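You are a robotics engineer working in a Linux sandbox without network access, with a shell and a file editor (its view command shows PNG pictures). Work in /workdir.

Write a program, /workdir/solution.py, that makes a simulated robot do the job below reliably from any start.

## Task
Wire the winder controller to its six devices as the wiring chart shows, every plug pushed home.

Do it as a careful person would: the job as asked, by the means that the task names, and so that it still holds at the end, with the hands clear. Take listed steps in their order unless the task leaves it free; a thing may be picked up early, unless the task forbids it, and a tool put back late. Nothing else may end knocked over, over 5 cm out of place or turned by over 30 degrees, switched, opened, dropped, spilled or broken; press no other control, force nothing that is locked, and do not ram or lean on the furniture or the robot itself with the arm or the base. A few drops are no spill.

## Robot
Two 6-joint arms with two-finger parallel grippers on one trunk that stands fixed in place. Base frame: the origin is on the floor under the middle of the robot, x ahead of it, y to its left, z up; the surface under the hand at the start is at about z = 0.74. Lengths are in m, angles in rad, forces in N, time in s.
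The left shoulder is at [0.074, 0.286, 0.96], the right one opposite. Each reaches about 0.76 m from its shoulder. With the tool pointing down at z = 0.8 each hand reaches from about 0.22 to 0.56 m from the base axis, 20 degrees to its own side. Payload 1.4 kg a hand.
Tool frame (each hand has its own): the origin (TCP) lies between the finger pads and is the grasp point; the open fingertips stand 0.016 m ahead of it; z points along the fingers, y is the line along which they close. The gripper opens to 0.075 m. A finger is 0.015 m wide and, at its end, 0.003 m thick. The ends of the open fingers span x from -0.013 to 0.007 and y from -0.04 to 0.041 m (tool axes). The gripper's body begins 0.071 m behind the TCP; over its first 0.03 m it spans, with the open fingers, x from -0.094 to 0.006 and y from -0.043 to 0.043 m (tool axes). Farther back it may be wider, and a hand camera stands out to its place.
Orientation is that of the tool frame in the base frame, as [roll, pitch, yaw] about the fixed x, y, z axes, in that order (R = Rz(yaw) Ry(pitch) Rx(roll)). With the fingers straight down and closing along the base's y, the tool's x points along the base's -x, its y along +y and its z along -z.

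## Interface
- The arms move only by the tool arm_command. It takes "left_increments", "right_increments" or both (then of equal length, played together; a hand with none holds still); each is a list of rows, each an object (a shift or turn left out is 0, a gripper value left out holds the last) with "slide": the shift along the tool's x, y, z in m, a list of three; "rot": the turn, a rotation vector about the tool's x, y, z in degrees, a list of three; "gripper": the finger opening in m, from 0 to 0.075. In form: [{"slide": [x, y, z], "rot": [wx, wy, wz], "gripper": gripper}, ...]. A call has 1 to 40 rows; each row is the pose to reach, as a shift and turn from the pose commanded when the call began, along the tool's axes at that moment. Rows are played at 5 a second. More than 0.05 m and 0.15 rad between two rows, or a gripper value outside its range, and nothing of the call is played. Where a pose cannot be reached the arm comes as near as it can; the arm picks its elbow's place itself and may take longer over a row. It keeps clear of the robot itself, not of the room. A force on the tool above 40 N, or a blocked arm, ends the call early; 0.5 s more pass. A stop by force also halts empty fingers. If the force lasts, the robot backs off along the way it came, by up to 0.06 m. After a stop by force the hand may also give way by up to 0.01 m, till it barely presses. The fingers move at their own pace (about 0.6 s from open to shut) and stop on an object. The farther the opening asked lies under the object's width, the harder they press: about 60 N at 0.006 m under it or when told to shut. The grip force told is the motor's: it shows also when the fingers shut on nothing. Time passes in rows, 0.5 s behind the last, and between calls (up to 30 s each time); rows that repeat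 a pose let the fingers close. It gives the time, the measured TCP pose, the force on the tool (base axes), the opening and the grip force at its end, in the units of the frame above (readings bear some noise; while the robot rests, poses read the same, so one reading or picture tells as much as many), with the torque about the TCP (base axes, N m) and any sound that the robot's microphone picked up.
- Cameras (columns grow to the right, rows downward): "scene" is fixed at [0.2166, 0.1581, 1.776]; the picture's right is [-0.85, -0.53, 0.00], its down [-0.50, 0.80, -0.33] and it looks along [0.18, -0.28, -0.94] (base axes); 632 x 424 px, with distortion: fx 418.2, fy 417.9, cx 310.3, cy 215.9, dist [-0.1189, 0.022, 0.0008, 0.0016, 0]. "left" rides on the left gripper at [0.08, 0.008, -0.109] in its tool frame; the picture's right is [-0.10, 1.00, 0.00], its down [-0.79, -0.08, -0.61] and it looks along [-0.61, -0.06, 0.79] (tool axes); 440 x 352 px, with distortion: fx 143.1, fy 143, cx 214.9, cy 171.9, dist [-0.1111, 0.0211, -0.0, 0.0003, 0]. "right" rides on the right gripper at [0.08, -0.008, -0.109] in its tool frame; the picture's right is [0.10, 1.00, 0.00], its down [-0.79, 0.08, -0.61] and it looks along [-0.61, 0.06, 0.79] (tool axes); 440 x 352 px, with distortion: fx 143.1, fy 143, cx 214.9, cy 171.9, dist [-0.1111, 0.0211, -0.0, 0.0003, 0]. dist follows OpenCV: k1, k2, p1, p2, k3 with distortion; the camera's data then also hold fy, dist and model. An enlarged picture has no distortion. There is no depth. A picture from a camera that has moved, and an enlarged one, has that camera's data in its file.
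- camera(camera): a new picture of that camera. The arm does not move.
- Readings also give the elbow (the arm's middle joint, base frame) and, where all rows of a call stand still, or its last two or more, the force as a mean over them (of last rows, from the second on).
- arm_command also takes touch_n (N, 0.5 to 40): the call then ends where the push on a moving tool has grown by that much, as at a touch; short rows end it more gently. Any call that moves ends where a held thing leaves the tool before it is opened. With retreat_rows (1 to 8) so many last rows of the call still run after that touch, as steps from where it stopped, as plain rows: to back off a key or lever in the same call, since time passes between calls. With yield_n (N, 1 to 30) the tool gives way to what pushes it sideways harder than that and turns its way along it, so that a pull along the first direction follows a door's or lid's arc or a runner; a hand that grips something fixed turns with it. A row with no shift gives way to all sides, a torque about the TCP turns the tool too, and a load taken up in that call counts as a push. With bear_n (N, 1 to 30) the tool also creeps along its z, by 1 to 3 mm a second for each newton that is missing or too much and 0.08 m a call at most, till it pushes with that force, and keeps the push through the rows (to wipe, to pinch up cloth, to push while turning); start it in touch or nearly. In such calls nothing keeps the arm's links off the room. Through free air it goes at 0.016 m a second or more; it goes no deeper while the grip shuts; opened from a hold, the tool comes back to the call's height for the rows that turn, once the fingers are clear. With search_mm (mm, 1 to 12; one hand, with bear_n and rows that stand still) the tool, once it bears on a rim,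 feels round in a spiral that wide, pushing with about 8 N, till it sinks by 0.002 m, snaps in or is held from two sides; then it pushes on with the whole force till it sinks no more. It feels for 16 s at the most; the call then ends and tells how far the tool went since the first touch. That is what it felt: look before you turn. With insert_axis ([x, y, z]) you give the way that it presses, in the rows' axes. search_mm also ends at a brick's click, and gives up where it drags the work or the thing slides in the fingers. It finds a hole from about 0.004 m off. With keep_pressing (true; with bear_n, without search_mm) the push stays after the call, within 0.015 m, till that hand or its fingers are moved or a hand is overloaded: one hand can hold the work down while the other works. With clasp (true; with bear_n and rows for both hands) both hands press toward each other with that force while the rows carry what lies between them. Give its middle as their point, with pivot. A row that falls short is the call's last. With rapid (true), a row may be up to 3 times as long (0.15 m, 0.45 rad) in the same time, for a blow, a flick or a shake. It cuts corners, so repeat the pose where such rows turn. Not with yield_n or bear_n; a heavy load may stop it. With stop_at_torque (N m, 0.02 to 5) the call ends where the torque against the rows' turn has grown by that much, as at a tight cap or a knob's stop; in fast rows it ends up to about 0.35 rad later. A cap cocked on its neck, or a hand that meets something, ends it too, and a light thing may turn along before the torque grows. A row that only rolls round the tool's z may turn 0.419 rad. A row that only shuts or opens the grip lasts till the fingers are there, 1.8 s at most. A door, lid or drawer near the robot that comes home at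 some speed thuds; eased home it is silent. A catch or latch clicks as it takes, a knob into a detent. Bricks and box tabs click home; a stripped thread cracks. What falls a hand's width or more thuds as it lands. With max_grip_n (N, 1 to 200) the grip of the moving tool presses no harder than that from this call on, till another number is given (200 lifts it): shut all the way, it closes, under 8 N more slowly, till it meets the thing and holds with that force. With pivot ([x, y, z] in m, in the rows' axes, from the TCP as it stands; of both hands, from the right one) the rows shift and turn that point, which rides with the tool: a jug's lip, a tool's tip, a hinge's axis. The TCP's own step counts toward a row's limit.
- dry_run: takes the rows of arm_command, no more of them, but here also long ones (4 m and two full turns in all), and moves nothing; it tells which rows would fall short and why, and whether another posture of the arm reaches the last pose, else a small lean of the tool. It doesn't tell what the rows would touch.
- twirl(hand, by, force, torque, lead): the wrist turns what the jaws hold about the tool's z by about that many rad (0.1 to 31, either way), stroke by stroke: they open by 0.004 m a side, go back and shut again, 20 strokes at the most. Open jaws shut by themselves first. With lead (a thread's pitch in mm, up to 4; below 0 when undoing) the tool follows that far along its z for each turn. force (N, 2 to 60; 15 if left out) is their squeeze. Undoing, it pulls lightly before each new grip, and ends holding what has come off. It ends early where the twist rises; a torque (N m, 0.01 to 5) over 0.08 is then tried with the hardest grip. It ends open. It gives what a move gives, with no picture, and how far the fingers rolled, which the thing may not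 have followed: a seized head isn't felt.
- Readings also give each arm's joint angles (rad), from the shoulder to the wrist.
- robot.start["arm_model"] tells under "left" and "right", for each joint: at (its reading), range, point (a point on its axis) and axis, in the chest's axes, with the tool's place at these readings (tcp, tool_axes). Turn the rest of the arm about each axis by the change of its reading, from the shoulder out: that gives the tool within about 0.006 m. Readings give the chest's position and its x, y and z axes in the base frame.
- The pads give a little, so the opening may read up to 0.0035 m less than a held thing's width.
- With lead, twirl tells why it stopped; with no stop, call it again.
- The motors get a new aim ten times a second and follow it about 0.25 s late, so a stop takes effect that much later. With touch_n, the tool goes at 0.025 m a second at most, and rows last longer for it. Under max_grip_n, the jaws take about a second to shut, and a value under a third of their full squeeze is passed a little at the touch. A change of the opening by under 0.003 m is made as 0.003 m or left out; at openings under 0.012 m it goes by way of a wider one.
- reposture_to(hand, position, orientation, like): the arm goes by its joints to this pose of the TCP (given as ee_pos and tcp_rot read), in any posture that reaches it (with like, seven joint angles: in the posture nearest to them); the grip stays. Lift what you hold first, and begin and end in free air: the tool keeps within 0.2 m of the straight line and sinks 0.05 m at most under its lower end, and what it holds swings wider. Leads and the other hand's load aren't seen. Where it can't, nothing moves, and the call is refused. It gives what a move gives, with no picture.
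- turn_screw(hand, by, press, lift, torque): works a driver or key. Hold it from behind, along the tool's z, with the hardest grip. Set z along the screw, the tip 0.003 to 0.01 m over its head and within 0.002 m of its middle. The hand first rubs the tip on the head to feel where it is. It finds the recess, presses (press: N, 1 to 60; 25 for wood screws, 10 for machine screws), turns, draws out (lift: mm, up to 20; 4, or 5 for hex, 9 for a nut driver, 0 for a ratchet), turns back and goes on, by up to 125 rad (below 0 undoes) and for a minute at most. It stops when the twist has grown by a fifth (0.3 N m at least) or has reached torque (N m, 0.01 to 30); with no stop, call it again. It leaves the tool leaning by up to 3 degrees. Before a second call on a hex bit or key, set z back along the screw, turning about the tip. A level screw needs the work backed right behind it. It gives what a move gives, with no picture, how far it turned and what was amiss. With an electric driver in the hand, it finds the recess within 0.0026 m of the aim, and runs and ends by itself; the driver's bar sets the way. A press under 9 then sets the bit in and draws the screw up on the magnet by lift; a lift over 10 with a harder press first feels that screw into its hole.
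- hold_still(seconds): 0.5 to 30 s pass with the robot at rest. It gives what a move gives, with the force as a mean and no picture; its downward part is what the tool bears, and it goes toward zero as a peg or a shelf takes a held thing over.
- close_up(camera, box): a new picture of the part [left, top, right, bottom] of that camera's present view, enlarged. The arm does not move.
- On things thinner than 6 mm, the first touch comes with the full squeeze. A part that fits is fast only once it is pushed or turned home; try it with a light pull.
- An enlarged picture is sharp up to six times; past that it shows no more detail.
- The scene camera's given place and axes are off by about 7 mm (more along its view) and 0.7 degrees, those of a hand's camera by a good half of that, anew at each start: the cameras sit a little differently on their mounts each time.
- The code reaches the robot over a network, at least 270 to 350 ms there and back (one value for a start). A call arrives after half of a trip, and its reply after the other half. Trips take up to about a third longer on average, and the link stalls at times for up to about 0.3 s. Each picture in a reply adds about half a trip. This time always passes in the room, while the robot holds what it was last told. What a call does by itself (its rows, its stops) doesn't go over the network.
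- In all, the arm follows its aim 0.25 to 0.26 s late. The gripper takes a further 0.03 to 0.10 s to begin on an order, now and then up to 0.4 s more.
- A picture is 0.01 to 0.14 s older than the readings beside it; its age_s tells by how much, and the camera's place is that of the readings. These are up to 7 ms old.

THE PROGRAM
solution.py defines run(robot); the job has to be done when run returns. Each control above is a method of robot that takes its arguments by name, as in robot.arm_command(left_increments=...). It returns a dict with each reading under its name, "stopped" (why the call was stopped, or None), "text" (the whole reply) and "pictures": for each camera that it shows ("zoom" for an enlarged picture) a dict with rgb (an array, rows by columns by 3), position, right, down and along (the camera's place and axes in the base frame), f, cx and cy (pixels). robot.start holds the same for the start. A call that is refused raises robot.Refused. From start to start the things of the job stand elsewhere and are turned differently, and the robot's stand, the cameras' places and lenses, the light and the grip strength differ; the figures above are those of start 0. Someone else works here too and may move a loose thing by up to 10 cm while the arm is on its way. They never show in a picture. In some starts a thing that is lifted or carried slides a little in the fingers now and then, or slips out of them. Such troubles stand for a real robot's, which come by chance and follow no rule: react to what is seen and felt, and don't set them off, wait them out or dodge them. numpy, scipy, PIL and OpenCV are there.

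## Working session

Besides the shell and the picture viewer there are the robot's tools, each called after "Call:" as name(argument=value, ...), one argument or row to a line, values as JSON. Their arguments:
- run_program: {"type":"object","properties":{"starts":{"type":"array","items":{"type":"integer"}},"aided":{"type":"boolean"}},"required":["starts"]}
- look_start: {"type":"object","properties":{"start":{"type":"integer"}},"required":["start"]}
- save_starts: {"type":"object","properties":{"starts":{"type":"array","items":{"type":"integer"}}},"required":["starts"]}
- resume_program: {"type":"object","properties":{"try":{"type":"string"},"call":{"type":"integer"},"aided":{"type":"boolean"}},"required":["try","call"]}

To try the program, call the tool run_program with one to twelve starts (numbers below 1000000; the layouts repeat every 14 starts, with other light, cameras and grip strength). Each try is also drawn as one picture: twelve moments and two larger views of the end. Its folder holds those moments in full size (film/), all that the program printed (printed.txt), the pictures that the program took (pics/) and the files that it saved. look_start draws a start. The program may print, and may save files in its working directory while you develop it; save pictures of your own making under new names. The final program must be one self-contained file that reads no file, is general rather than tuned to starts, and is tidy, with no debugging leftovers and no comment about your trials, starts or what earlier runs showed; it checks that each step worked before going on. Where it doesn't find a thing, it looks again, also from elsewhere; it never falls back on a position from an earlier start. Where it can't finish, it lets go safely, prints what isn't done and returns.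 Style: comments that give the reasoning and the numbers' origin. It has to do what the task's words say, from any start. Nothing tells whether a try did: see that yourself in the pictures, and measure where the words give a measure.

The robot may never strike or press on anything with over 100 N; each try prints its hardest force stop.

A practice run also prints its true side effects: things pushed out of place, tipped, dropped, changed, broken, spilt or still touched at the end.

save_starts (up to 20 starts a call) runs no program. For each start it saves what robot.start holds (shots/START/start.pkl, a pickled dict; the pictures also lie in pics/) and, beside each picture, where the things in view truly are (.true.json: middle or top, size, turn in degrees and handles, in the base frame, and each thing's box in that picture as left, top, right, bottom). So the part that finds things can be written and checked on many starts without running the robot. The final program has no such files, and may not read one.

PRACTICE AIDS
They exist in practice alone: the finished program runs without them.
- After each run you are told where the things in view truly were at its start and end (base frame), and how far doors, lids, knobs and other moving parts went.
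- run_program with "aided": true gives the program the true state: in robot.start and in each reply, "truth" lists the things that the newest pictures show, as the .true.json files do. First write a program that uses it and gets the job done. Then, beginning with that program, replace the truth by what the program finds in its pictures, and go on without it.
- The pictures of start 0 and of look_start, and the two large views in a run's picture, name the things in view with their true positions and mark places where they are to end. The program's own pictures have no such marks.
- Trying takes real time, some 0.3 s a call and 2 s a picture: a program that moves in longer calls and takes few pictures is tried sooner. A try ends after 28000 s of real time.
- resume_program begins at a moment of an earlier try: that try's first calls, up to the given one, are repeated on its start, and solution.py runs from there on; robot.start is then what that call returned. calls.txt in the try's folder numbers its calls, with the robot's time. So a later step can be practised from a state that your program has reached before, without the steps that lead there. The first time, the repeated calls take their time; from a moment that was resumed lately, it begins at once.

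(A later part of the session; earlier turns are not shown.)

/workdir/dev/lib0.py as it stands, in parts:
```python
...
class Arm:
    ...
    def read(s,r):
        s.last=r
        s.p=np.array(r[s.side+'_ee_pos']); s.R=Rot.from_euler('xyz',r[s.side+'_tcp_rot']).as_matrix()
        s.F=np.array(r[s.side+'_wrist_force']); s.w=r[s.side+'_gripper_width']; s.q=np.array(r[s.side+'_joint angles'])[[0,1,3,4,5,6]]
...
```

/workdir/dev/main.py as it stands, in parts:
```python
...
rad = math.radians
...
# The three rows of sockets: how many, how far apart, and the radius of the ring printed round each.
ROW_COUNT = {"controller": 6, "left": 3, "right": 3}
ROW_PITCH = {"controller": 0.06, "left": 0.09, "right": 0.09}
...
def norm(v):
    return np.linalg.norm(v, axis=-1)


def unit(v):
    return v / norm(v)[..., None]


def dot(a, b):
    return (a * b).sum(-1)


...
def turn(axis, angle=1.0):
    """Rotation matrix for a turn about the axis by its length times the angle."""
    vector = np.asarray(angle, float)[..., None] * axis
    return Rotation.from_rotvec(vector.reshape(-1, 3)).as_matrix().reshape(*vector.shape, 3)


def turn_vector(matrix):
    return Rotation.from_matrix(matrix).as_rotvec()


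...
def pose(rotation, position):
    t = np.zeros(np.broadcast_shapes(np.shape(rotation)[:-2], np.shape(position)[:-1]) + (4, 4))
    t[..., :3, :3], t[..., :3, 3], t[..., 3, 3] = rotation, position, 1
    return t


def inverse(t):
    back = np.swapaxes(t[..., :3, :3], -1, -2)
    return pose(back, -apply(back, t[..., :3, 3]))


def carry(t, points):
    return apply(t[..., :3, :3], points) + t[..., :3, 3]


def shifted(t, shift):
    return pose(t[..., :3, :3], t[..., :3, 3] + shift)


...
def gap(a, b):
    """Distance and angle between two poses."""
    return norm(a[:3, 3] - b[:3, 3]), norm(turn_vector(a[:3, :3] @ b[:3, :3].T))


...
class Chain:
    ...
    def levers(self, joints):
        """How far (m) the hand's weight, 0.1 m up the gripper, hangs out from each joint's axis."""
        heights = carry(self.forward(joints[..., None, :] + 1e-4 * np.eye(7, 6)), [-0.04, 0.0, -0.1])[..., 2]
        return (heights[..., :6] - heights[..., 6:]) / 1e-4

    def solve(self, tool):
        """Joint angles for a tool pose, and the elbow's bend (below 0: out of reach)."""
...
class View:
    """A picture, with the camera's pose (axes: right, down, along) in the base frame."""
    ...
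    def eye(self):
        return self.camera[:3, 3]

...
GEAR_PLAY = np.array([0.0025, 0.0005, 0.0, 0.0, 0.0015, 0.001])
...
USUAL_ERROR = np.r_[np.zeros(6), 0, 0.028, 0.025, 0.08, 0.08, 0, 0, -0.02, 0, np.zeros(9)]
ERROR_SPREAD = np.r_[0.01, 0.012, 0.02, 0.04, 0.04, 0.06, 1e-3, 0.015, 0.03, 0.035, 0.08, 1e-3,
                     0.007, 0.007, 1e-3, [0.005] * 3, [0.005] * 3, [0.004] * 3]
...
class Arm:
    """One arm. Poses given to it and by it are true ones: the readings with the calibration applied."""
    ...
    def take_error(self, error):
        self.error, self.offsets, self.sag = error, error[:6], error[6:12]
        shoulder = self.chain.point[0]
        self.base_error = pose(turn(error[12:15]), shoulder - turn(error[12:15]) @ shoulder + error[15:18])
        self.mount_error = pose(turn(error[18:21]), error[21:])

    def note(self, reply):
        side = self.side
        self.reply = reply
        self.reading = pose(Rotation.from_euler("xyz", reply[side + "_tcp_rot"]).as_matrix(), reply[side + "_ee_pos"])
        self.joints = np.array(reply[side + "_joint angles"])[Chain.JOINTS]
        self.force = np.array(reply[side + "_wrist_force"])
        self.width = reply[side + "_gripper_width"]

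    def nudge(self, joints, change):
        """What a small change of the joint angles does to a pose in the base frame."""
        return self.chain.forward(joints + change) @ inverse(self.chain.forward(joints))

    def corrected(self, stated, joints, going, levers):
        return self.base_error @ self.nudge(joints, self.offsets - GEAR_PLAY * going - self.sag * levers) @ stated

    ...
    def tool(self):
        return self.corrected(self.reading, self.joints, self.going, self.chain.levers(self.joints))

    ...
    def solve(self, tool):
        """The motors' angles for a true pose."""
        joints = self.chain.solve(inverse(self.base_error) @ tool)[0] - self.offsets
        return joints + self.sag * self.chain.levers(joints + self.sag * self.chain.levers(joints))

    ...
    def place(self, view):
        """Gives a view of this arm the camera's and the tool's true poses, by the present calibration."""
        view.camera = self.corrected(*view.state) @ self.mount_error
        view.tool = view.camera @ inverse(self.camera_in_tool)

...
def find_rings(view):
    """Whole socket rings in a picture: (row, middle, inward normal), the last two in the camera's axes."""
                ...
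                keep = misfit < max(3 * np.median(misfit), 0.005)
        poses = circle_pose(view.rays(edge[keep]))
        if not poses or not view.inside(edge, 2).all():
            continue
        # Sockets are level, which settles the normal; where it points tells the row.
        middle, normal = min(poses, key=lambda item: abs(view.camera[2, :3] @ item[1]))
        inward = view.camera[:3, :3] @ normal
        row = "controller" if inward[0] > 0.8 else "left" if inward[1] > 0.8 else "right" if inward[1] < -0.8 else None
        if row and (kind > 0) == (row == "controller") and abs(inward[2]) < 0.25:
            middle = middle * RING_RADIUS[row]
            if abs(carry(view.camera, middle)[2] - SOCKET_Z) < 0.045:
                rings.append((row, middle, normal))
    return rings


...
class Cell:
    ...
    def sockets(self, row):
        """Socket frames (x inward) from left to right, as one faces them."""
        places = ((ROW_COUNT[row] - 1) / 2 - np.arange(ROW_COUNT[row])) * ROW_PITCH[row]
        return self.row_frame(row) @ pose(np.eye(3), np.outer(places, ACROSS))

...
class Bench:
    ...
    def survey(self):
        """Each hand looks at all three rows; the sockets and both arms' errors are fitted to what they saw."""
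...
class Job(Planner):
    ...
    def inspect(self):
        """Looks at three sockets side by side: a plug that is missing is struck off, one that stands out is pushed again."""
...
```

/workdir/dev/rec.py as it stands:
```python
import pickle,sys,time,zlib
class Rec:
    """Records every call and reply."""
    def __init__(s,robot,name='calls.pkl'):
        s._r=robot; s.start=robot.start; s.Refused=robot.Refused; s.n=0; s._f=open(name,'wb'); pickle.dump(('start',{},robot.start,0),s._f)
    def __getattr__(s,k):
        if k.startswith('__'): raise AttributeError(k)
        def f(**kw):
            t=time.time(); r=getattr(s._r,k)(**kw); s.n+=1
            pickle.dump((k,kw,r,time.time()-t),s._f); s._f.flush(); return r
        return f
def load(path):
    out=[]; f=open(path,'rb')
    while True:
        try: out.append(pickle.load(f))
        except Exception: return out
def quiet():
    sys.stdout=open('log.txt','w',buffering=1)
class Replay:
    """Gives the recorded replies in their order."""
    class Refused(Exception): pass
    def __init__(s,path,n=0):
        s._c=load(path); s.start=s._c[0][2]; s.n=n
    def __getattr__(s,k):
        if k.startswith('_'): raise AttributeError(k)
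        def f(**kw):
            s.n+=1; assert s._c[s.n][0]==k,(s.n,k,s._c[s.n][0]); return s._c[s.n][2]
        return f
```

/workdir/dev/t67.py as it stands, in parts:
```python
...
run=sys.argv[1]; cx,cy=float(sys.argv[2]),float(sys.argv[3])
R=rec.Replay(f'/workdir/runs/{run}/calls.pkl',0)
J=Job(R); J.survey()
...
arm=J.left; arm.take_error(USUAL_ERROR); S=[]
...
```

```bash
cd /workdir/dev; cat > t68.py <<'PY'
from devrun import *
import main,inspect
run=sys.argv[1]
R=rec.Replay(f'/workdir/runs/{run}/calls.pkl',0)
J=Job(R); C=J.cell; arm=J.left
C.rows={'controller':[0.47,-0.1,0,0],'left':[0.325,0.24,math.pi/2,0],'right':[0.325,-0.44,-math.pi/2,0]}
src=inspect.getsource(main.find_rings).replace('< 0.045','< 0.2').replace('< 0.25:','< 0.4:')
exec(src,main.__dict__)
D=pickle.load(open(f'/workdir/runs/{run}/cal.pkl','rb'))
P={}
for tag,rgb,f,c,state,F in D:
    cam=state[0]
    v=View(dict(rgb=rgb,f=f,cx=c[0],cy=c[1],right=cam[:3,0],down=cam[:3,1],along=cam[:3,2],position=cam[:3,3]))
    rings=main.find_rings(v)
    e=P.setdefault(tag,dict(state=state,S=[],F=F))
    for row in C.rows:
        rr=sorted((r for r in rings if r[0]==row),key=lambda r:-carry(cam,r[1])@C.sockets(row)[0,:3,1])
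        if len(rr)==ROW_COUNT[row]:
            e['S']+=[(row,k,m,n) for k,(_,m,n) in enumerate(rr)]
out=[]
for tag,e in P.items():
    S=e['S']; cam0,q,going,lev=e['state']
    if len(S)<3: print(tag,'none'); continue
    def mis(x):
        cam=cam0@pose(turn(x[:3]),x[3:]); o=[]
        for row,k,m,n in S:
            local=inverse(cam)@C.sockets(row)[k]; miss=local[:3,3]-m; s=unit(m)
            o+=[(miss-0.75*s*dot(s,miss))/0.0005,np.cross(local[:3,0],n)/rad(1.5)]
        return np.concatenate(o)
    x=np.zeros(6)
    for _ in range(8):
        now=mis(x); Jm=np.column_stack([mis(x+1e-6*c)-now for c in np.eye(6)])/1e-6
        x=x-np.linalg.lstsq(Jm,now,rcond=None)[0]
    cam=cam0@pose(turn(x[:3]),x[3:]); tool=cam@inverse(arm.mount); tool0=cam0@inverse(arm.mount)
    dq=arm.chain.solve(tool)[0]-arm.chain.solve(tool0)[0]
    print(tag,len(S),'q',np.round(q,2),'go',np.round(going).astype(int),'dq',np.round(dq,3),'rms',round(float(np.sqrt(np.mean(mis(x)**2))),2),'tcp',np.round((tool-tool0)[:3,3]*1000),'rot',np.round(np.degrees(turn_vector(tool[:3,:3]@tool0[:3,:3].T)),1))
    out.append((tag,e['state'],S,cam))
pickle.dump(out,open(f'/tmp/cal_{run}.pkl','wb'))
PY
python t68.py 033_start100; python t68.py 033_start119
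```

```text
0 6 q [1.09 0.14 1.85 0.71 2.24 0.95] go [ 1  1 -1 -1  1  1] dq [ 0.082 -0.054  0.083 -0.094  0.041  0.072] rms 0.44 tcp [-21. -17.   3.] rot [-5.5 -3.3 -0.8]
1 6 q [1.09 0.14 1.83 0.71 2.24 0.94] go [1 1 1 1 1 1] dq [ 0.073 -0.053  0.074 -0.086  0.027  0.068] rms 0.48 tcp [-20. -17.   4.] rot [-5.6 -2.7 -0.8]
2 6 q [1.08 0.14 1.84 0.72 2.22 0.94] go [-1 -1 -1 -1 -1 -1] dq [ 0.092 -0.052  0.078 -0.089  0.047  0.077] rms 0.41 tcp [-24. -19.   4.] rot [-5.4 -3.4 -0.9]
3 6 q [1.13 0.3  1.69 0.46 1.98 0.47] go [ 1  1 -1 -1 -1 -1] dq [ 0.071 -0.063  0.116 -0.153  0.055  0.03 ] rms 0.51 tcp [-22. -13.   7.] rot [-5.4 -3.7 -0.8]
4 6 q [1.13 0.3  1.69 0.44 1.97 0.47] go [1 1 1 1 1 1] dq [ 0.063 -0.058  0.096 -0.133  0.043  0.032] rms 0.61 tcp [-20. -14.   9.] rot [-5.4 -3.1 -0.7]
5 6 q [1.13 0.31 1.68 0.47 1.96 0.47] go [-1 -1 -1 -1 -1 -1] dq [ 0.072 -0.056  0.097 -0.135  0.05   0.032] rms 0.65 tcp [-23. -16.   8.] rot [-5.3 -3.4 -0.9]
6 none
7 none
8 none
9 none
10 none
11 none
12 3 q [1.35 0.27 1.72 0.38 1.89 0.36] go [ 1  1 -1  1  1  1] dq [ 0.058 -0.064  0.107 -0.148  0.03   0.025] rms 0.45 tcp [-23.  -8.   9.] rot [-6.3 -1.4 -1.1]
13 3 q [1.35 0.3  1.7  0.41 1.89 0.36] go [1 1 1 1 1 1] dq [ 0.062 -0.058  0.096 -0.138  0.034  0.029] rms 0.54 tcp [-24. -10.  10.] rot [-6.2 -1.4 -1. ]
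14 3 q [1.34 0.3  1.68 0.42 1.87 0.36] go [-1 -1 -1 -1 -1 -1] dq [ 0.064 -0.07   0.119 -0.155  0.031  0.025] rms 0.58 tcp [-25.  -8.   8.] rot [-6.3 -1.6 -1.4]
15 none
16 none
17 none
18 none
19 none
20 none
21 none
22 none
23 none
24 6 q [1.05 0.44 1.4  1.44 2.24 1.8 ] go [-1  1 -1  1 -1  1] dq [ 0.095 -0.06   0.121 -0.122  0.005  0.103] rms 0.45 tcp [-25. -24.  -9.] rot [-6.  -4.  -0.9]
25 6 q [1.05 0.45 1.4  1.44 2.24 1.8 ] go [1 1 1 1 1 1] dq [ 0.091 -0.052  0.111 -0.115  0.003  0.109] rms 0.5 tcp [-23. -24.  -9.] rot [-6.  -3.9 -0.4]
26 9 q [1.05 0.44 1.39 1.43 2.24 1.8 ] go [-1 -1 -1 -1 -1 -1] dq [ 0.084 -0.039  0.073 -0.087 -0.005  0.095] rms 0.75 tcp [-22. -25.  -5.] rot [-5.6 -3.1 -0.5]
27 3 q [0.92 0.1  1.81 1.25 2.17 1.62] go [-1 -1  1 -1 -1 -1] dq [ 0.098 -0.022  0.032 -0.045 -0.003  0.116] rms 0.47 tcp [-17. -27.  -2.] rot [-4.8 -3.2 -0.1]
28 3 q [0.93 0.11 1.8  1.27 2.17 1.64] go [1 1 1 1 1 1] dq [ 0.09  -0.022  0.032 -0.048 -0.01   0.112] rms 0.34 tcp [-16. -26.  -2.] rot [-5.  -2.9  0.2]
29 3 q [0.93 0.11 1.81 1.26 2.16 1.64] go [-1 -1 -1 -1 -1 -1] dq [ 0.094 -0.031  0.037 -0.049 -0.006  0.111] rms 0.43 tcp [-17. -26.  -1.] rot [-5.1 -3.2 -0.1]
30 3 q [0.84 0.35 1.53 1.38 2.16 1.75] go [-1  1 -1  1 -1  1] dq [ 0.071 -0.041  0.065 -0.084 -0.013  0.085] rms 0.43 tcp [-13. -25.  -4.] rot [-5.  -3.6  0. ]
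31 3 q [0.84 0.35 1.52 1.38 2.16 1.75] go [1 1 1 1 1 1] dq [ 0.066 -0.041  0.065 -0.084 -0.014  0.085] rms 0.4 tcp [-12. -24.  -3.] rot [-5.  -3.5  0.3]
32 3 q [0.84 0.34 1.52 1.37 2.16 1.74] go [-1 -1 -1 -1 -1 -1] dq [ 0.069 -0.046  0.067 -0.084 -0.013  0.084] rms 0.53 tcp [-13. -24.  -2.] rot [-5.2 -3.6  0.1]
33 6 q [ 0.68 -0.26  2.18  0.72  1.93  0.6 ] go [-1 -1  1 -1 -1 -1] dq [ 0.09  -0.116  0.101 -0.084  0.045  0.061] rms 0.41 tcp [-15. -13.   5.] rot [-4.3 -5.6 -1. ]
34 6 q [ 0.68 -0.26  2.19  0.71  1.94  0.59] go [1 1 1 1 1 1] dq [ 0.084 -0.119  0.104 -0.085  0.042  0.061] rms 0.34 tcp [-15. -12.   5.] rot [-4.4 -5.5 -0.8]
35 6 q [ 0.68 -0.27  2.19  0.72  1.92  0.6 ] go [-1 -1 -1 -1 -1 -1] dq [ 0.092 -0.115  0.097 -0.08   0.048  0.063] rms 0.46 tcp [-15. -13.   6.] rot [-4.2 -5.6 -1. ]
36 6 q [ 0.93 -0.52  2.42  0.54  1.96  0.44] go [ 1 -1  1 -1  1 -1] dq [ 0.133 -0.092  0.061 -0.05   0.092  0.088] rms 0.6 tcp [-18. -14.   9.] rot [-5.2 -4.3 -0.6]
37 6 q [ 0.94 -0.51  2.42  0.55  1.97  0.45] go [1 1 1 1 1 1] dq [ 0.133 -0.093  0.065 -0.053  0.089  0.091] rms 0.58 tcp [-19. -14.   8.] rot [-5.4 -4.3 -0.7]
38 6 q [ 0.93 -0.53  2.43  0.53  1.95  0.45] go [-1 -1 -1 -1 -1 -1] dq [ 0.141 -0.096  0.064 -0.05   0.098  0.087] rms 0.51 tcp [-19. -14.   9.] rot [-5.2 -4.5 -0.9]
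39 6 q [0.86 0.44 1.36 1.1  1.94 0.99] go [-1  1 -1  1 -1  1] dq [ 0.068 -0.126  0.208 -0.2    0.025  0.038] rms 0.64 tcp [-20. -16.  -2.] rot [-5.4 -5.3 -1.5]
40 6 q [0.86 0.45 1.34 1.11 1.93 1.  ] go [1 1 1 1 1 1] dq [ 0.07  -0.119  0.197 -0.188  0.03   0.051] rms 0.44 tcp [-19. -16.  -1.] rot [-5.2 -5.4 -0.9]
41 6 q [0.85 0.43 1.36 1.09 1.92 0.99] go [-1 -1 -1 -1 -1 -1] dq [ 0.081 -0.124  0.205 -0.194  0.041  0.053] rms 0.35 tcp [-22. -17.  -2.] rot [-5.  -5.8 -1.2]
42 6 q [1.1  0.36 1.46 1.24 2.08 1.43] go [ 1 -1  1  1  1  1] dq [ 0.095 -0.092  0.173 -0.173  0.031  0.075] rms 0.6 tcp [-26. -18.  -9.] rot [-6.3 -4.2 -1.5]
43 6 q [1.1  0.39 1.43 1.24 2.08 1.43] go [1 1 1 1 1 1] dq [ 0.099 -0.073  0.147 -0.153  0.035  0.093] rms 0.49 tcp [-26. -21.  -8.] rot [-5.9 -4.3 -0.9]
44 6 q [1.1  0.38 1.46 1.23 2.08 1.43] go [-1 -1 -1 -1 -1 -1] dq [ 0.088 -0.084  0.153 -0.162  0.022  0.067] rms 0.58 tcp [-25. -19.  -7.] rot [-6.2 -3.8 -1.6]
0 6 q [1.09 0.15 1.84 0.72 2.24 0.95] go [ 1  1  1 -1  1  1] dq [ 0.015 -0.008  0.057 -0.031  0.029  0.017] rms 0.3 tcp [ -5.   6. -11.] rot [ 0.9 -0.9  0.5]
1 6 q [1.09 0.14 1.85 0.71 2.23 0.95] go [1 1 1 1 1 1] dq [ 0.019 -0.007  0.058 -0.031  0.035  0.021] rms 0.34 tcp [ -5.   6. -11.] rot [ 1.  -1.1  0.6]
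2 6 q [1.08 0.16 1.82 0.72 2.23 0.93] go [-1 -1 -1 -1 -1 -1] dq [ 0.014 -0.009  0.058 -0.034  0.022  0.009] rms 0.38 tcp [ -5.   5. -11.] rot [ 0.9 -0.6  0.1]
3 none
4 none
5 none
6 3 q [1.16 0.44 1.55 0.28 1.77 0.2 ] go [ 1  1 -1 -1 -1 -1] dq [-0.021 -0.03   0.113 -0.081 -0.018 -0.009] rms 0.37 tcp [  3.  15. -17.] rot [0.  0.3 0.1]
7 3 q [1.15 0.48 1.49 0.29 1.77 0.19] go [1 1 1 1 1 1] dq [-0.016 -0.03   0.115 -0.085 -0.01  -0.004] rms 0.42 tcp [  2.  14. -18.] rot [0.  0.2 0.3]
8 3 q [1.15 0.45 1.54 0.29 1.77 0.2 ] go [-1 -1 -1 -1 -1 -1] dq [-0.01  -0.025  0.105 -0.076 -0.008 -0.004] rms 0.29 tcp [ -1.  12. -18.] rot [0.2 0.3 0.1]
9 3 q [1.21 0.18 1.9  0.19 1.81 0.23] go [ 1 -1  1 -1  1  1] dq [-0.021 -0.02   0.094 -0.071 -0.016 -0.012] rms 0.43 tcp [  3.  13. -18.] rot [0.3 0.2 0. ]
10 3 q [1.22 0.18 1.9  0.2  1.83 0.24] go [1 1 1 1 1 1] dq [-0.019 -0.019  0.084 -0.06  -0.013 -0.012] rms 0.47 tcp [  3.  13. -16.] rot [0.4 0.1 0.1]
11 3 q [1.2  0.18 1.9  0.21 1.8  0.23] go [-1 -1 -1 -1 -1 -1] dq [-0.009 -0.021  0.094 -0.069 -0.007 -0.006] rms 0.41 tcp [ -1.  12. -17.] rot [0.3 0.1 0. ]
12 3 q [1.35 0.29 1.7  0.39 1.9  0.36] go [ 1  1 -1  1  1  1] dq [-0.012 -0.035  0.115 -0.08  -0.006 -0.01 ] rms 0.2 tcp [  2.  14. -17.] rot [ 0.2 -0.1  0.1]
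13 3 q [1.35 0.29 1.71 0.41 1.89 0.37] go [1 1 1 1 1 1] dq [-0.009 -0.034  0.111 -0.074 -0.001 -0.005] rms 0.48 tcp [  1.  14. -17.] rot [ 0.2 -0.1  0.3]
14 3 q [1.34 0.28 1.7  0.42 1.87 0.36] go [-1 -1 -1 -1 -1 -1] dq [-0.003 -0.025  0.089 -0.054  0.    -0.006] rms 0.55 tcp [ -1.  12. -15.] rot [ 0.7 -0.1 -0. ]
15 3 q [ 1.    0.48  1.44  0.41  1.4  -0.15] go [-1  1 -1  1 -1 -1] dq [-0.008 -0.028  0.101 -0.065  0.004  0.003] rms 0.34 tcp [ -2.  11. -16.] rot [0.4 0.2 0.8]
16 3 q [ 1.    0.51  1.42  0.42  1.4  -0.14] go [1 1 1 1 1 1] dq [-0.016 -0.032  0.114 -0.078 -0.004  0.   ] rms 0.32 tcp [  1.  14. -17.] rot [0.1 0.2 0.8]
17 3 q [ 1.    0.52  1.41  0.43  1.4  -0.15] go [-1 -1 -1 -1 -1 -1] dq [-0.011 -0.022  0.097 -0.064 -0.003 -0.001] rms 0.28 tcp [ -1.  11. -17.] rot [0.4 0.4 0.5]
18 3 q [ 0.88  0.79  0.93  0.68  1.2  -0.37] go [-1  1 -1  1 -1 -1] dq [-0.006 -0.046  0.13  -0.072  0.009  0.006] rms 0.36 tcp [ -3.  10. -14.] rot [0.7 0.4 0.9]
19 3 q [ 0.88  0.8   0.92  0.69  1.2  -0.38] go [1 1 1 1 1 1] dq [-0.016 -0.046  0.136 -0.081 -0.003  0.001] rms 0.26 tcp [  1.  12. -15.] rot [0.3 0.5 0.9]
20 3 q [ 0.87  0.82  0.92  0.68  1.2  -0.37] go [-1 -1 -1 -1 -1 -1] dq [-0.01  -0.045  0.14  -0.085 -0.     0.003] rms 0.39 tcp [ -2.  11. -17.] rot [0.4 0.5 0.7]
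21 3 q [0.97 0.27 1.65 0.63 1.81 0.38] go [ 1 -1  1  1  1  1] dq [-0.025 -0.041  0.124 -0.088 -0.019 -0.011] rms 0.46 tcp [ -1.  15. -18.] rot [-0.4  0.4  0.3]
22 3 q [0.99 0.27 1.66 0.65 1.82 0.4 ] go [1 1 1 1 1 1] dq [-0.027 -0.037  0.116 -0.086 -0.021 -0.016] rms 0.28 tcp [  1.  15. -17.] rot [-0.5  0.4  0.2]
23 3 q [0.98 0.29 1.62 0.66 1.82 0.39] go [-1 -1 -1 -1 -1 -1] dq [-0.023 -0.037  0.117 -0.084 -0.023 -0.017] rms 0.36 tcp [ -1.  14. -17.] rot [-0.4  0.5 -0.2]
24 3 q [1.05 0.45 1.39 1.44 2.24 1.8 ] go [-1  1 -1  1 -1  1] dq [ 0.016  0.045 -0.023  0.025  0.01   0.04 ] rms 0.29 tcp [-2. -4. -9.] rot [ 1.6 -0.1  0.8]
25 3 q [1.05 0.45 1.39 1.44 2.24 1.8 ] go [1 1 1 1 1 1] dq [ 0.014  0.049 -0.024  0.027  0.012  0.043] rms 0.32 tcp [ -1.  -3. -10.] rot [ 1.8 -0.2  0.9]
26 3 q [1.05 0.45 1.39 1.44 2.24 1.8 ] go [-1 -1 -1 -1 -1 -1] dq [ 0.016  0.051 -0.025  0.028  0.012  0.042] rms 0.19 tcp [ -2.  -4. -11.] rot [ 1.9 -0.   0.8]
27 3 q [0.92 0.09 1.81 1.25 2.17 1.63] go [-1 -1  1 -1 -1 -1] dq [ 0.026  0.041 -0.014  0.028  0.014  0.049] rms 0.22 tcp [-4. -4. -7.] rot [1.8 0.2 0.8]
28 3 q [0.93 0.12 1.81 1.26 2.16 1.64] go [1 1 1 1 1 1] dq [ 0.017  0.035 -0.012  0.024  0.011  0.045] rms 0.32 tcp [-2. -2. -6.] rot [1.5 0.1 1.1]
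29 3 q [0.93 0.11 1.81 1.26 2.17 1.65] go [-1 -1 -1 -1 -1 -1] dq [ 0.024  0.035 -0.008  0.025  0.013  0.046] rms 0.25 tcp [-4. -3. -6.] rot [1.6 0.1 0.8]
30 3 q [0.83 0.34 1.53 1.37 2.15 1.73] go [-1  1 -1  1 -1  1] dq [ 0.024  0.041 -0.019  0.026  0.015  0.046] rms 0.25 tcp [-3. -5. -7.] rot [1.7 0.  0.7]
31 3 q [0.85 0.36 1.51 1.38 2.17 1.76] go [1 1 1 1 1 1] dq [ 0.013  0.043 -0.024  0.027  0.011  0.043] rms 0.29 tcp [-1. -3. -7.] rot [1.6 0.2 1.2]
32 3 q [0.84 0.35 1.52 1.37 2.16 1.75] go [-1 -1 -1 -1 -1 -1] dq [ 0.022  0.042 -0.02   0.028  0.014  0.045] rms 0.27 tcp [-3. -5. -8.] rot [1.7 0.1 0.7]
33 6 q [ 0.67 -0.27  2.17  0.73  1.92  0.58] go [-1 -1  1 -1 -1 -1] dq [ 0.042 -0.049  0.07  -0.016  0.045  0.037] rms 0.28 tcp [-13.   4.  -8.] rot [ 0.7 -1.1  0.6]
34 6 q [ 0.69 -0.26  2.21  0.7   1.94  0.59] go [1 1 1 1 1 1] dq [ 0.028 -0.046  0.072 -0.026  0.037  0.028] rms 0.16 tcp [-11.   5.  -9.] rot [ 0.5 -1.2  0.7]
35 6 q [ 0.68 -0.26  2.17  0.73  1.93  0.59] go [-1 -1 -1 -1 -1 -1] dq [ 0.035 -0.046  0.069 -0.018  0.038  0.031] rms 0.27 tcp [-12.   4.  -8.] rot [ 0.6 -1.   0.5]
36 3 q [ 0.93 -0.53  2.42  0.54  1.96  0.45] go [ 1 -1  1 -1  1 -1] dq [-0.02  -0.058  0.112 -0.063 -0.012  0.   ] rms 0.44 tcp [ -6.  12. -21.] rot [-0.7  0.1  0.7]
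37 3 q [ 0.94 -0.52  2.42  0.55  1.96  0.45] go [1 1 1 1 1 1] dq [-0.046 -0.058  0.12  -0.083 -0.035 -0.026] rms 0.37 tcp [ -2.  14. -22.] rot [-0.9  0.2  0.3]
38 3 q [ 0.93 -0.53  2.43  0.53  1.96  0.45] go [-1 -1 -1 -1 -1 -1] dq [-0.011 -0.075  0.136 -0.071 -0.01   0.007] rms 0.96 tcp [ -9.  14. -25.] rot [-1.   0.1  0.5]
39 6 q [0.86 0.44 1.36 1.1  1.93 0.99] go [-1  1 -1  1 -1  1] dq [ 0.032 -0.062  0.137 -0.083  0.043  0.025] rms 0.36 tcp [-13.   5. -11.] rot [ 0.6 -2.2  0.1]
40 6 q [0.85 0.45 1.35 1.1  1.93 0.99] go [1 1 1 1 1 1] dq [ 0.027 -0.06   0.132 -0.077  0.043  0.028] rms 0.46 tcp [-11.   6. -10.] rot [ 0.6 -2.1  0.5]
41 6 q [0.86 0.44 1.35 1.1  1.93 0.99] go [-1 -1 -1 -1 -1 -1] dq [ 0.027 -0.056  0.129 -0.076  0.036  0.021] rms 0.43 tcp [-12.   5. -11.] rot [ 0.6 -1.8  0.1]
42 3 q [1.1  0.37 1.45 1.23 2.08 1.42] go [ 1 -1  1  1  1  1] dq [ 0.016  0.036 -0.005  0.02   0.017  0.032] rms 0.28 tcp [ -4.  -0. -11.] rot [2.2 0.1 0.8]
43 9 q [1.1  0.38 1.45 1.23 2.08 1.43] go [1 1 1 1 1 1] dq [ 0.012 -0.007  0.04  -0.009  0.015  0.024] rms 0.77 tcp [-5.  5. -7.] rot [ 1.  -0.4  0.6]
44 9 q [1.1  0.38 1.45 1.24 2.07 1.43] go [-1 -1 -1 -1 -1 -1] dq [ 0.019 -0.005  0.038 -0.006  0.018  0.028] rms 0.86 tcp [-7.  3. -7.] rot [ 1.1 -0.5  0.3]
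```

```bash
cd /workdir/dev; cat > t69.py <<'PY'
from devrun import *
run=sys.argv[1]
R=rec.Replay(f'/workdir/runs/{run}/calls.pkl',0)
J=Job(R); C=J.cell; arm=J.left
C.rows={'controller':[0.47,-0.1,0,0],'left':[0.325,0.24,math.pi/2,0],'right':[0.325,-0.44,-math.pi/2,0]}
D=pickle.load(open(f'/tmp/cal_{run}.pkl','rb'))
S=[(tag,*state,C.sockets(row)[k],m,n,list(C.rows).index(row)) for tag,state,SS,cam in D for row,k,m,n in SS]
tag,cam0,q,going,lev,sock,m,n,ri=[np.array(c) for c in zip(*S)]
names=dict(off=6,sag=6,btilt=3,bshift=3,cturn=3,cshift=3,gain=6,play=6,scale=3,sin=6,cos=6,ltilt=3,lshift=3,rowshift=6)
idx={};o=0
for k,v in names.items(): idx[k]=np.arange(o,o+v); o+=v
def mis(e,spread,prior=True):
    arm.take_error(e[:24]); g=lambda k:e[idx[k]]
    dq=arm.offsets-GEAR_PLAY*going-arm.sag*lev+g('gain')*(q-[0.9,0.3,1.7,0.8,1.7,0.7])+g('play')*going+g('sin')*np.sin(q)+g('cos')*np.cos(q)
    Rb=turn(arm.chain.axis[0],q[:,0]); p0=arm.chain.point[0]; B=pose(Rb,p0)
    L=B@pose(turn(g('ltilt')),g('lshift'))@inverse(B)
    cam=arm.base_error@L@arm.nudge(q,dq)@cam0@arm.mount_error
    rs=np.r_[0,0,0,g('rowshift')].reshape(3,3)[ri]
    local=inverse(cam)@shifted(sock,rs); miss=local[:,:3,3]-m*(1+g('scale')[ri])[:,None]; s=unit(m)
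    out=[((miss-0.75*s*dot(s,miss)[:,None])/0.0005).ravel(),(np.cross(local[:,:3,0],n)/rad(2)).ravel()]
    if prior: out.append((e-np.r_[USUAL_ERROR,np.zeros(len(e)-24)])/spread)
    return np.concatenate(out)
def ls(spread):
    e=np.r_[USUAL_ERROR,np.zeros(o-24)]
    for _ in range(5):
        now=mis(e,spread); Jm=np.column_stack([mis(e+1e-6*c,spread)-now for c in np.eye(len(e))])/1e-6
        e=e-np.linalg.lstsq(Jm,now,rcond=None)[0]
    return e
base=np.r_[ERROR_SPREAD,np.full(o-24,1e-5)]; base[idx['scale']]=0.01
print('n',len(mis(np.r_[USUAL_ERROR,np.zeros(o-24)],base,False)))
for free in ([],['off'],*[['off',k] for k in names if k not in('off','sin','cos')],['off','sin','cos'],['off','ltilt','lshift'],['off','cturn','cshift']):
    sp=base.copy()
    for k in free: sp[idx[k]]=1 if k=='sag' else 0.2
    e=ls(sp); r=mis(e,sp); r2=mis(e,sp,False)
    print(free,round(float(r@r)),round(float(r2@r2)),*[np.round(e[idx[k]],3) for k in free] or [np.round((e[:24]-USUAL_ERROR)/ERROR_SPREAD,1)])
PY
python t69.py 033_start100; python t69.py 033_start119
```

```text
n 936
[] 489 421 [-0.2 -1.8  0.6 -2.9 -0.3 -0.3  0.   0.7 -1.8 -1.5 -2.4  0.   0.5  1.4  0.  -5.5  0.  -1.1  2.2 -0.  -1.   0.6 -0.3 -1.2]
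['off'] 476 420 [-0.001 -0.026  0.018 -0.118 -0.01  -0.018]
['off', 'sag'] 461 412 [-0.002 -0.026  0.016 -0.115 -0.01  -0.018] [ 0.     0.039 -0.04   0.01  -0.178  0.165]
['off', 'btilt'] 473 419 [-0.001 -0.028  0.019 -0.118 -0.01  -0.018] [ 0.006 -0.009  0.001]
['off', 'bshift'] 444 418 [-0.002 -0.025  0.014 -0.116 -0.01  -0.019] [-0.028 -0.    -0.006]
['off', 'cturn'] 457 402 [-0.001 -0.026  0.02  -0.119 -0.009 -0.095] [ 0.012  0.046 -0.067]
['off', 'cshift'] 474 420 [-0.001 -0.026  0.018 -0.118 -0.01  -0.017] [ 0.003 -0.001 -0.004]
['off', 'gain'] 441 399 [-0.002 -0.026  0.029 -0.131 -0.011 -0.018] [0.006 0.01  0.001 0.007 0.006 0.001]
['off', 'play'] 439 383 [-0.001 -0.026  0.014 -0.115 -0.01  -0.017] [-0.001  0.     0.    -0.    -0.001 -0.   ]
['off', 'scale'] 473 419 [-0.001 -0.026  0.018 -0.118 -0.01  -0.018] [ 0.005 -0.01  -0.012]
['off', 'ltilt'] 468 408 [-0.001 -0.086  0.023 -0.116 -0.01  -0.018] [-0.001  0.059  0.001]
['off', 'lshift'] 460 398 [-0.003 -0.027  0.025 -0.115 -0.011 -0.018] [ 0.004 -0.    -0.005]
['off', 'rowshift'] 454 397 [-0.002 -0.03   0.016 -0.112 -0.011 -0.019] [-0.001 -0.001 -0.     0.001 -0.001 -0.   ]
['off', 'sin', 'cos'] 392 353 [-0.007 -0.021  0.03  -0.161 -0.012 -0.014] [ 0.005  0.004 -0.002  0.022 -0.002 -0.005] [-0.002  0.007  0.001  0.003 -0.008  0.002]
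['off', 'ltilt', 'lshift'] 456 394 [-0.001  0.078  0.025 -0.115 -0.011 -0.019] [ 0.    -0.105  0.001] [ 0.008 -0.    -0.007]
['off', 'cturn', 'cshift'] 450 399 [-0.002 -0.026  0.019 -0.118 -0.009 -0.148] [ 0.012  0.078 -0.109] [-0.014 -0.    -0.004]
n 990
[] 780 751 [ 0.2  1.   1.   0.1 -0.   0.1 -0.  -1.  -2.3  0.1  0.6  0.  -0.1  0.3 -0.   0.9  0.4  0.4 -0.9  0.2 -1.1  0.4 -2.1 -1. ]
['off'] 778 750 [ 0.002  0.014  0.02   0.003 -0.001  0.007]
['off', 'sag'] 767 745 [0.002 0.013 0.029 0.001 0.    0.007] [ 0.     0.011 -0.072  0.119  0.16   0.824]
['off', 'btilt'] 778 750 [ 0.001  0.014  0.02   0.003 -0.001  0.007] [-0.001 -0.019 -0.001]
['off', 'bshift'] 776 750 [ 0.002  0.014  0.02   0.003 -0.001  0.007] [0.004 0.002 0.002]
['off', 'cturn'] 756 723 [ 0.002  0.013  0.02   0.003 -0.    -0.093] [-0.005  0.062 -0.084]
['off', 'cshift'] 772 750 [ 0.001  0.014  0.02   0.003 -0.001  0.007] [ 0.001 -0.009 -0.004]
['off', 'gain'] 724 683 [ 0.002  0.011  0.009  0.008 -0.005  0.006] [-0.002  0.008  0.006  0.007 -0.016 -0.   ]
['off', 'play'] 448 427 [0.002 0.015 0.019 0.003 0.    0.013] [-0.    -0.    -0.    -0.     0.001  0.001]
['off', 'scale'] 777 750 [ 0.002  0.014  0.02   0.003 -0.001  0.007] [-0.001 -0.008 -0.002]
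['off', 'ltilt'] 763 733 [ 0.001 -0.006  0.025  0.001 -0.005  0.008] [ 0.004  0.019 -0.001]
['off', 'lshift'] 759 731 [0.001 0.02  0.005 0.007 0.001 0.006] [-0.002 -0.002  0.002]
['off', 'rowshift'] 728 702 [-0.     0.014  0.017  0.008 -0.001  0.006] [-0.001 -0.001  0.001 -0.     0.002  0.001]
['off', 'sin', 'cos'] 653 625 [ 0.021  0.032 -0.035  0.025  0.006  0.009] [-0.018  0.006  0.013  0.008 -0.009 -0.003] [-0.006 -0.018 -0.009  0.003  0.01   0.   ]
['off', 'ltilt', 'lshift'] 139021 138983 [ 0.001 -0.548  0.011  0.004 -0.001  0.012] [ 0.004  0.566 -0.   ] [-0.027 -0.002  0.007]
['off', 'cturn', 'cshift'] 733 712 [ 0.002  0.014  0.021  0.002 -0.    -0.194] [-0.006  0.125 -0.164] [-0.026 -0.007 -0.002]
```

```bash
cd /workdir/dev; cat >> t69.py <<'PY'
e=ls(base); pickle.dump(e[:24],open(f'/tmp/err_{run}.pkl','wb'))
q0=arm.joints; arm.take_error(e[:24]); T=arm.corrected(arm.reading,q0,0*q0,arm.chain.levers(q0)); print('tcp error at the start pose',np.round((T-arm.reading)[:3,3]*1000,1),arm.reading[:3,3])
PY
sed -i 's/^for free in (.*/for free in ([],):/' t69.py; python t69.py 033_start100; python t69.py 033_start119
cat > t70.py <<'PY'
exec(open('t67.py').read().split('def ls(')[0])
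e=np.r_[pickle.load(open('/tmp/err_033_start100.pkl','rb')),np.zeros(13)]
mis(e,np.ones(37),True)
PY
python t70.py 032_start100 0.47 -0.1
```

```text
n 936
[] 489 421 [-0.2 -1.8  0.6 -2.9 -0.3 -0.3  0.   0.7 -1.8 -1.5 -2.4  0.   0.5  1.4  0.  -5.5  0.  -1.1  2.2 -0.  -1.   0.6 -0.3 -1.2]
tcp error at the start pose [-4.3 11.2 -3.6] [0.2839 0.4331 1.0031]
n 990
[] 780 751 [ 0.2  1.   1.   0.1 -0.   0.1 -0.  -1.  -2.3  0.1  0.6  0.  -0.1  0.3 -0.   0.9  0.4  0.4 -0.9  0.2 -1.1  0.4 -2.1 -1. ]
tcp error at the start pose [ 1.   3.  -0.3] [0.2632 0.0789 1.    ]
survey: misfit 1.46 {'controller': [0.482, -0.104, 0.016, -0.008], 'right': [0.335, -0.45, -1.564, -0.001], 'left': [0.336, 0.241, 1.643, 0.002]}
[(5, 'right', np.int64(0)), (6, 'right', np.int64(0)), (7, 'right', 0), (7, 'right', 1), (7, 'right', 2), (8, 'controller', 0), (8, 'controller', 1), (8, 'controller', 2), (8, 'controller', 3), (8, 'controller', 4), (8, 'controller', 5), (8, 'right', np.int64(0)), (9, 'left', 0), (9, 'left', 1), (9, 'left', 2), (10, 'controller', 0), (10, 'left', 0), (10, 'left', 1), (10, 'left', 2)]
   5 right 0 [ 1.5  0.  -0.4] -4.7 [ 0.3 -0.3 -0. ]
   6 right 0 [21.  24.  19.6] -11.4 [ 3.2 -1.2 -0.3]
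   7 right 0 [  1.2 -38.3 -19. ] -16.6 [-2.1 -0.  -0.3]
   7 right 1 [  0.1 -38.1 -18.1] -10.8 [-3.2 -0.6 -0.4]
   7 right 2 [ -1.4 -37.6 -17.4] -10.8 [-3.2  0.1 -0.4]
   8 controller 0 [-0.1 -0.1 -0. ] 3.4 [0.  0.5 0. ]
   8 controller 1 [ 0. -0. -0.] 2.2 [ 0.1  0.1 -0.1]
   8 controller 2 [ 0.2  0.  -0. ] 2.1 [-0.1  0.1  0. ]
   8 controller 3 [0.3 0.1 0. ] 1.5 [ 0.3  0.1 -0.1]
   8 controller 4 [0.5 0.1 0.1] 0.6 [-0.1 -0.9 -0. ]
   8 controller 5 [0.6 0.2 0.2] 3.9 [-0.7 -1.6  0.3]
   8 right 0 [0.7 0.3 0.7] -7.4 [0.3 0.  0.6]
   9 left 0 [-0.8 -0.1  0.3] -2.8 [ 0.8 -0.3 -0.2]
   9 left 1 [-1.  -0.2  0. ] -4.0 [ 0.6 -0.5  0. ]
   9 left 2 [-0.7 -0.3 -0.2] -1.8 [ 0.2 -1.   0.6]
   10 controller 0 [-0.3  0.1 -0.1] 4.3 [-0.3 -0.6 -0.3]
   10 left 0 [-0.5  0.   0.2] -2.9 [ 0.5 -0.4 -0.3]
   10 left 1 [-0.5  0.   0.1] -4.2 [ 0.5 -0.1 -0.4]
   10 left 2 [-0.1 -0.1 -0. ] -3.9 [ 0.1 -1.3  0.4]
```

```bash
cd /workdir/dev; cat > t71.py <<'PY'
from devrun import *
R=rec.Replay('/workdir/runs/032_start100/calls.pkl',0); arm=Arm(R,'left'); C=R._c
for i in range(16,31):
    k,kw,r,t=C[i]
    if k=='arm_command':
        arm.note(r); print(i,'move',arm.reading[:3,3],np.round(arm.joints,3),r['time'],{k:v for k,v in r.items() if k not in('text','pictures') and not k.startswith(('left_','right_','chest'))})
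    else:
        p=r['pictures']['zoom']; v=View(p); T=v.camera@inverse(arm.mount)
        print(i,'  look',np.round(kw['box']),'f',round(p['f'],1),p['cx'],p['cy'],p['rgb'].shape,'age',p.get('age_s'),'shift',np.round((T-arm.reading)[:3,3]*1000,1),np.round(np.degrees(turn_vector(T[:3,:3]@arm.reading[:3,:3].T)),2))
print(C[19][2]['text']); print(C[21][2]['text']); print(C[17][2]['text'])
PY
python t71.py
```

```text
16 move [ 0.3098 -0.1805  0.9886] [ 0.984  0.518  1.332  0.499  1.115 -0.391] 30.3 {'stopped': None, 'time': 30.3, "left joints allow a turn about the tool's z of": [1.571, -2.443]}
17   look [146.  48. 292. 165.] f 378.1 207.1 369.2 (351, 440, 3) age 0.046 shift [ 0.5 -0.7 -0.1] [ 0.04 -0.04  0.03]
18 move [ 0.4138 -0.1809  0.9843] [ 0.819  0.887  0.717  0.812  1.005 -0.534] 32.3 {'stopped': None, 'time': 32.3, "left joints allow a turn about the tool's z of": [1.396, -2.618]}
19   look [142.  45. 296. 168.] f 358.1 207.6 359.6 (351, 440, 3) age 0.04 shift [ 2.7 -2.   5.9] [-0.45 -0.65  0.16]
20 move [ 0.1535 -0.186   0.9848] [1.377 0.258 1.733 0.257 1.564 0.017] 35.2 {'stopped': None, 'time': 35.2, "left joints allow a turn about the tool's z of": [2.094, -2.094]}
21   look [138.  43. 301. 173.] f 340.1 206.3 347.2 (351, 440, 3) age 0.026 shift [ -2.2   5.9 -11.7] [1.72 0.25 0.01]
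22   look [160. 112. 270. 200.] f 551.2 220.9 241.0 (351, 440, 3) age 0.031 shift [-1.7  4.4 -8.9] [1.32 0.19 0.02]
23 move [ 0.316  -0.0727  0.9489] [1.114 0.22  1.897 0.274 2.115 0.586] 38.9 {'stopped': None, 'time': 38.9, "left joints allow a turn about the tool's z of": [2.793, -1.396]}
24   look [107.   3. 339. 188.] f 232.3 204.9 322.1 (351, 440, 3) age 0.025 shift [1.2 0.5 0.3] [0.06 0.1  0.13]
25   look [160. 112. 270. 200.] f 551.2 220.9 241.0 (351, 440, 3) age 0.037 shift [1.2 0.5 0.3] [0.05 0.1  0.14]
26 move [0.3203 0.1689 0.9551] [0.55  0.148 1.754 1.377 1.96  1.888] 43.6 {'stopped': None, 'time': 43.6, "left joints allow a turn about the tool's z of": [4.189, 0.0]}
27   look [108.  16. 328. 192.] f 244.6 213.4 312.0 (351, 440, 3) age 0.015 shift [-0.2 -0.1 -0.4] [-0.01  0.02 -0.04]
28   look [160. 112. 270. 200.] f 551.2 220.9 241.0 (351, 440, 3) age 0.021 shift [-0.2 -0.1 -0.3] [-0.01  0.02 -0.04]
29 move [0.2755 0.1409 0.9407] [0.876 0.079 1.936 1.309 2.197 1.899] 46.4 {'stopped': None, 'time': 46.4, "left joints allow a turn about the tool's z of": [4.189, 0.0]}
30   look [110.  15. 330. 191.] f 244.5 210.3 314.8 (351, 440, 3) age 0.038 shift [-0.3  0.3 -0.2] [-0.01  0.14  0.01]
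2.50 times; it has an f, cx and cy of its own
2.38 times; it has an f, cx and cy of its own
2.64 times; it has an f, cx and cy of its own
```

```bash
cd /workdir/dev; cat > t72.py <<'PY'
from devrun import *
for run in sys.argv[1:]:
    R=rec.Replay(f'/workdir/runs/{run}/calls.pkl',0); arms={s:Arm(R,s) for s in('left','right')}; C=R._c; all_=[]
    for i in range(1,len(C)):
        k,kw,r,t=C[i]
        if k=='arm_command':
            s=list(kw)[0].split('_')[0]; q0=arms[s].joints; arms[s].note(r); rows=kw[s+'_increments']; last=(i,len(rows),np.round(arms[s].joints-q0,2),rows)
        elif k=='close_up' and kw['camera']!='scene':
            arm=arms[kw['camera']]
            p=r['pictures']['zoom']; v=View(p); T=v.camera@inverse(arm.mount); d,a=gap(T,arm.reading); all_.append((d*1000,np.degrees(a)))
            if d>0.003 or a>rad(0.6):
                rows=last[3]; st=np.array(rows[-1]['slide'])-(np.array(rows[-2]['slide']) if len(rows)>1 else 0)
                print('  ',i,arm.side,f'{d*1000:.1f} mm {np.degrees(a):.2f} deg',last[:3],'last step',round(norm(st)*1000),'zoom',round(440/(kw['box'][2]-kw['box'][0]),1),np.round(arm.reading[:3,3],2))
            arm.reading=T
    print(run,len(all_),np.round(np.percentile(all_,[50,75,90,97],axis=0).T,2).tolist())
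PY
python t72.py 032_start100 032_start119 032_start112 032_start108 030_start101 030_start105 033_start100
```

```text
   19 left 6.8 mm 0.81 deg (18, 3, array([-0.17,  0.37, -0.62,  0.31, -0.11, -0.14])) last step 32 zoom 2.8 [ 0.41 -0.18  0.98]
   21 left 13.3 mm 1.74 deg (20, 7, array([ 0.56, -0.63,  1.02, -0.56,  0.56,  0.55])) last step 43 zoom 2.7 [ 0.15 -0.19  0.98]
   22 left 3.2 mm 0.41 deg (20, 7, array([ 0.56, -0.63,  1.02, -0.56,  0.56,  0.55])) last step 43 zoom 4.0 [ 0.15 -0.18  0.97]
032_start100 133 [[0.55, 0.83, 1.16, 2.06], [0.11, 0.15, 0.21, 0.27]]
032_start119 98 [[0.81, 1.04, 1.43, 1.79], [0.09, 0.14, 0.21, 0.28]]
032_start112 80 [[0.66, 0.91, 1.2, 1.58], [0.11, 0.18, 0.23, 0.29]]
   19 left 8.4 mm 1.22 deg (18, 4, array([-0.28,  0.37, -0.31, -0.31, -0.36,  0.04])) last step 40 zoom 2.8 [ 0.51 -0.17  0.96]
032_start108 89 [[0.49, 0.8, 1.08, 1.61], [0.1, 0.14, 0.18, 0.27]]
   211 right 3.9 mm 0.54 deg (210, 4, array([-0.  , -0.05,  0.09, -0.08,  0.  , -0.01])) last step 8 zoom 4.0 [0.28 0.25 0.81]
030_start101 82 [[0.64, 0.87, 1.39, 1.76], [0.09, 0.14, 0.18, 0.28]]
   248 right 4.4 mm 1.06 deg (247, 32, array([-0.47,  0.16, -0.22,  0.21,  0.21,  1.09])) last step 14 zoom 2.1 [ 0.29 -0.31  0.97]
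030_start105 174 [[0.61, 0.87, 1.07, 1.71], [0.1, 0.13, 0.2, 0.33]]
   57 left 12.6 mm 1.51 deg (56, 2, array([-0.12,  0.33, -0.56,  0.29, -0.19, -0.24])) last step 35 zoom 2.7 [ 0.4  -0.18  0.97]
033_start100 84 [[0.2, 0.74, 0.97, 1.62], [0.08, 0.13, 0.19, 0.29]]
```

```bash
cd /workdir/dev; cat > t73.py <<'PY'
from devrun import *
import main,inspect
main.DEBUG=lambda *a,**k:None
R=rec.Replay('/workdir/runs/032_start100/calls.pkl',0)
J=Job(R); J.survey(); C=J.cell
src=inspect.getsource(main.find_rings).replace('< 0.045','< 0.2')
src=src.replace("        if row and (kind > 0)","        print('   ',kind,np.round(ellipse[0]),row,np.round(inward,2),np.round(carry(view.camera,middle*0.0177),3),[np.round(view.camera[:3,:3]@p[1],2) for p in poses])\n        if row and (kind > 0)")
exec(src,main.__dict__)
J.left.take_error(USUAL_ERROR)
for i in (5,6):
    v=C.views[i]; v.arm.place(v); print(i); main.find_rings(v)
PY
python t73.py
```

```text
survey: misfit 1.46 {'controller': [0.482, -0.104, 0.016, -0.008], 'right': [0.335, -0.45, -1.564, -0.001], 'left': [0.336, 0.241, 1.643, 0.002]}
5
    1 [129. 140.] right [ 0.01 -0.99 -0.11] [ 0.157 -0.728  0.514] [array([ 0.01, -0.99, -0.11]), array([-0.33, -0.39, -0.86])]
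    1 [219. 123.] right [ 0.  -1.  -0.1] [ 0.329 -0.72   0.505] [array([ 0. , -1. , -0.1]), array([ 0.02, -0.41, -0.91])]
    -1 [312. 106.] right [ 0.01 -0.99 -0.12] [ 0.414 -0.4    0.728] [array([ 0.01, -0.99, -0.12]), array([ 0.35, -0.34, -0.87])]
6
    1 [ 90. 116.] right [-0.   -0.99 -0.13] [ 0.193 -0.699  0.484] [array([-0.  , -0.99, -0.13]), array([-0.44, -0.27, -0.86])]
    -1 [177.  93.] right [-0.   -0.99 -0.15] [ 0.39  -0.392  0.712] [array([-0.  , -0.99, -0.15]), array([-0.12, -0.34, -0.93])]
```

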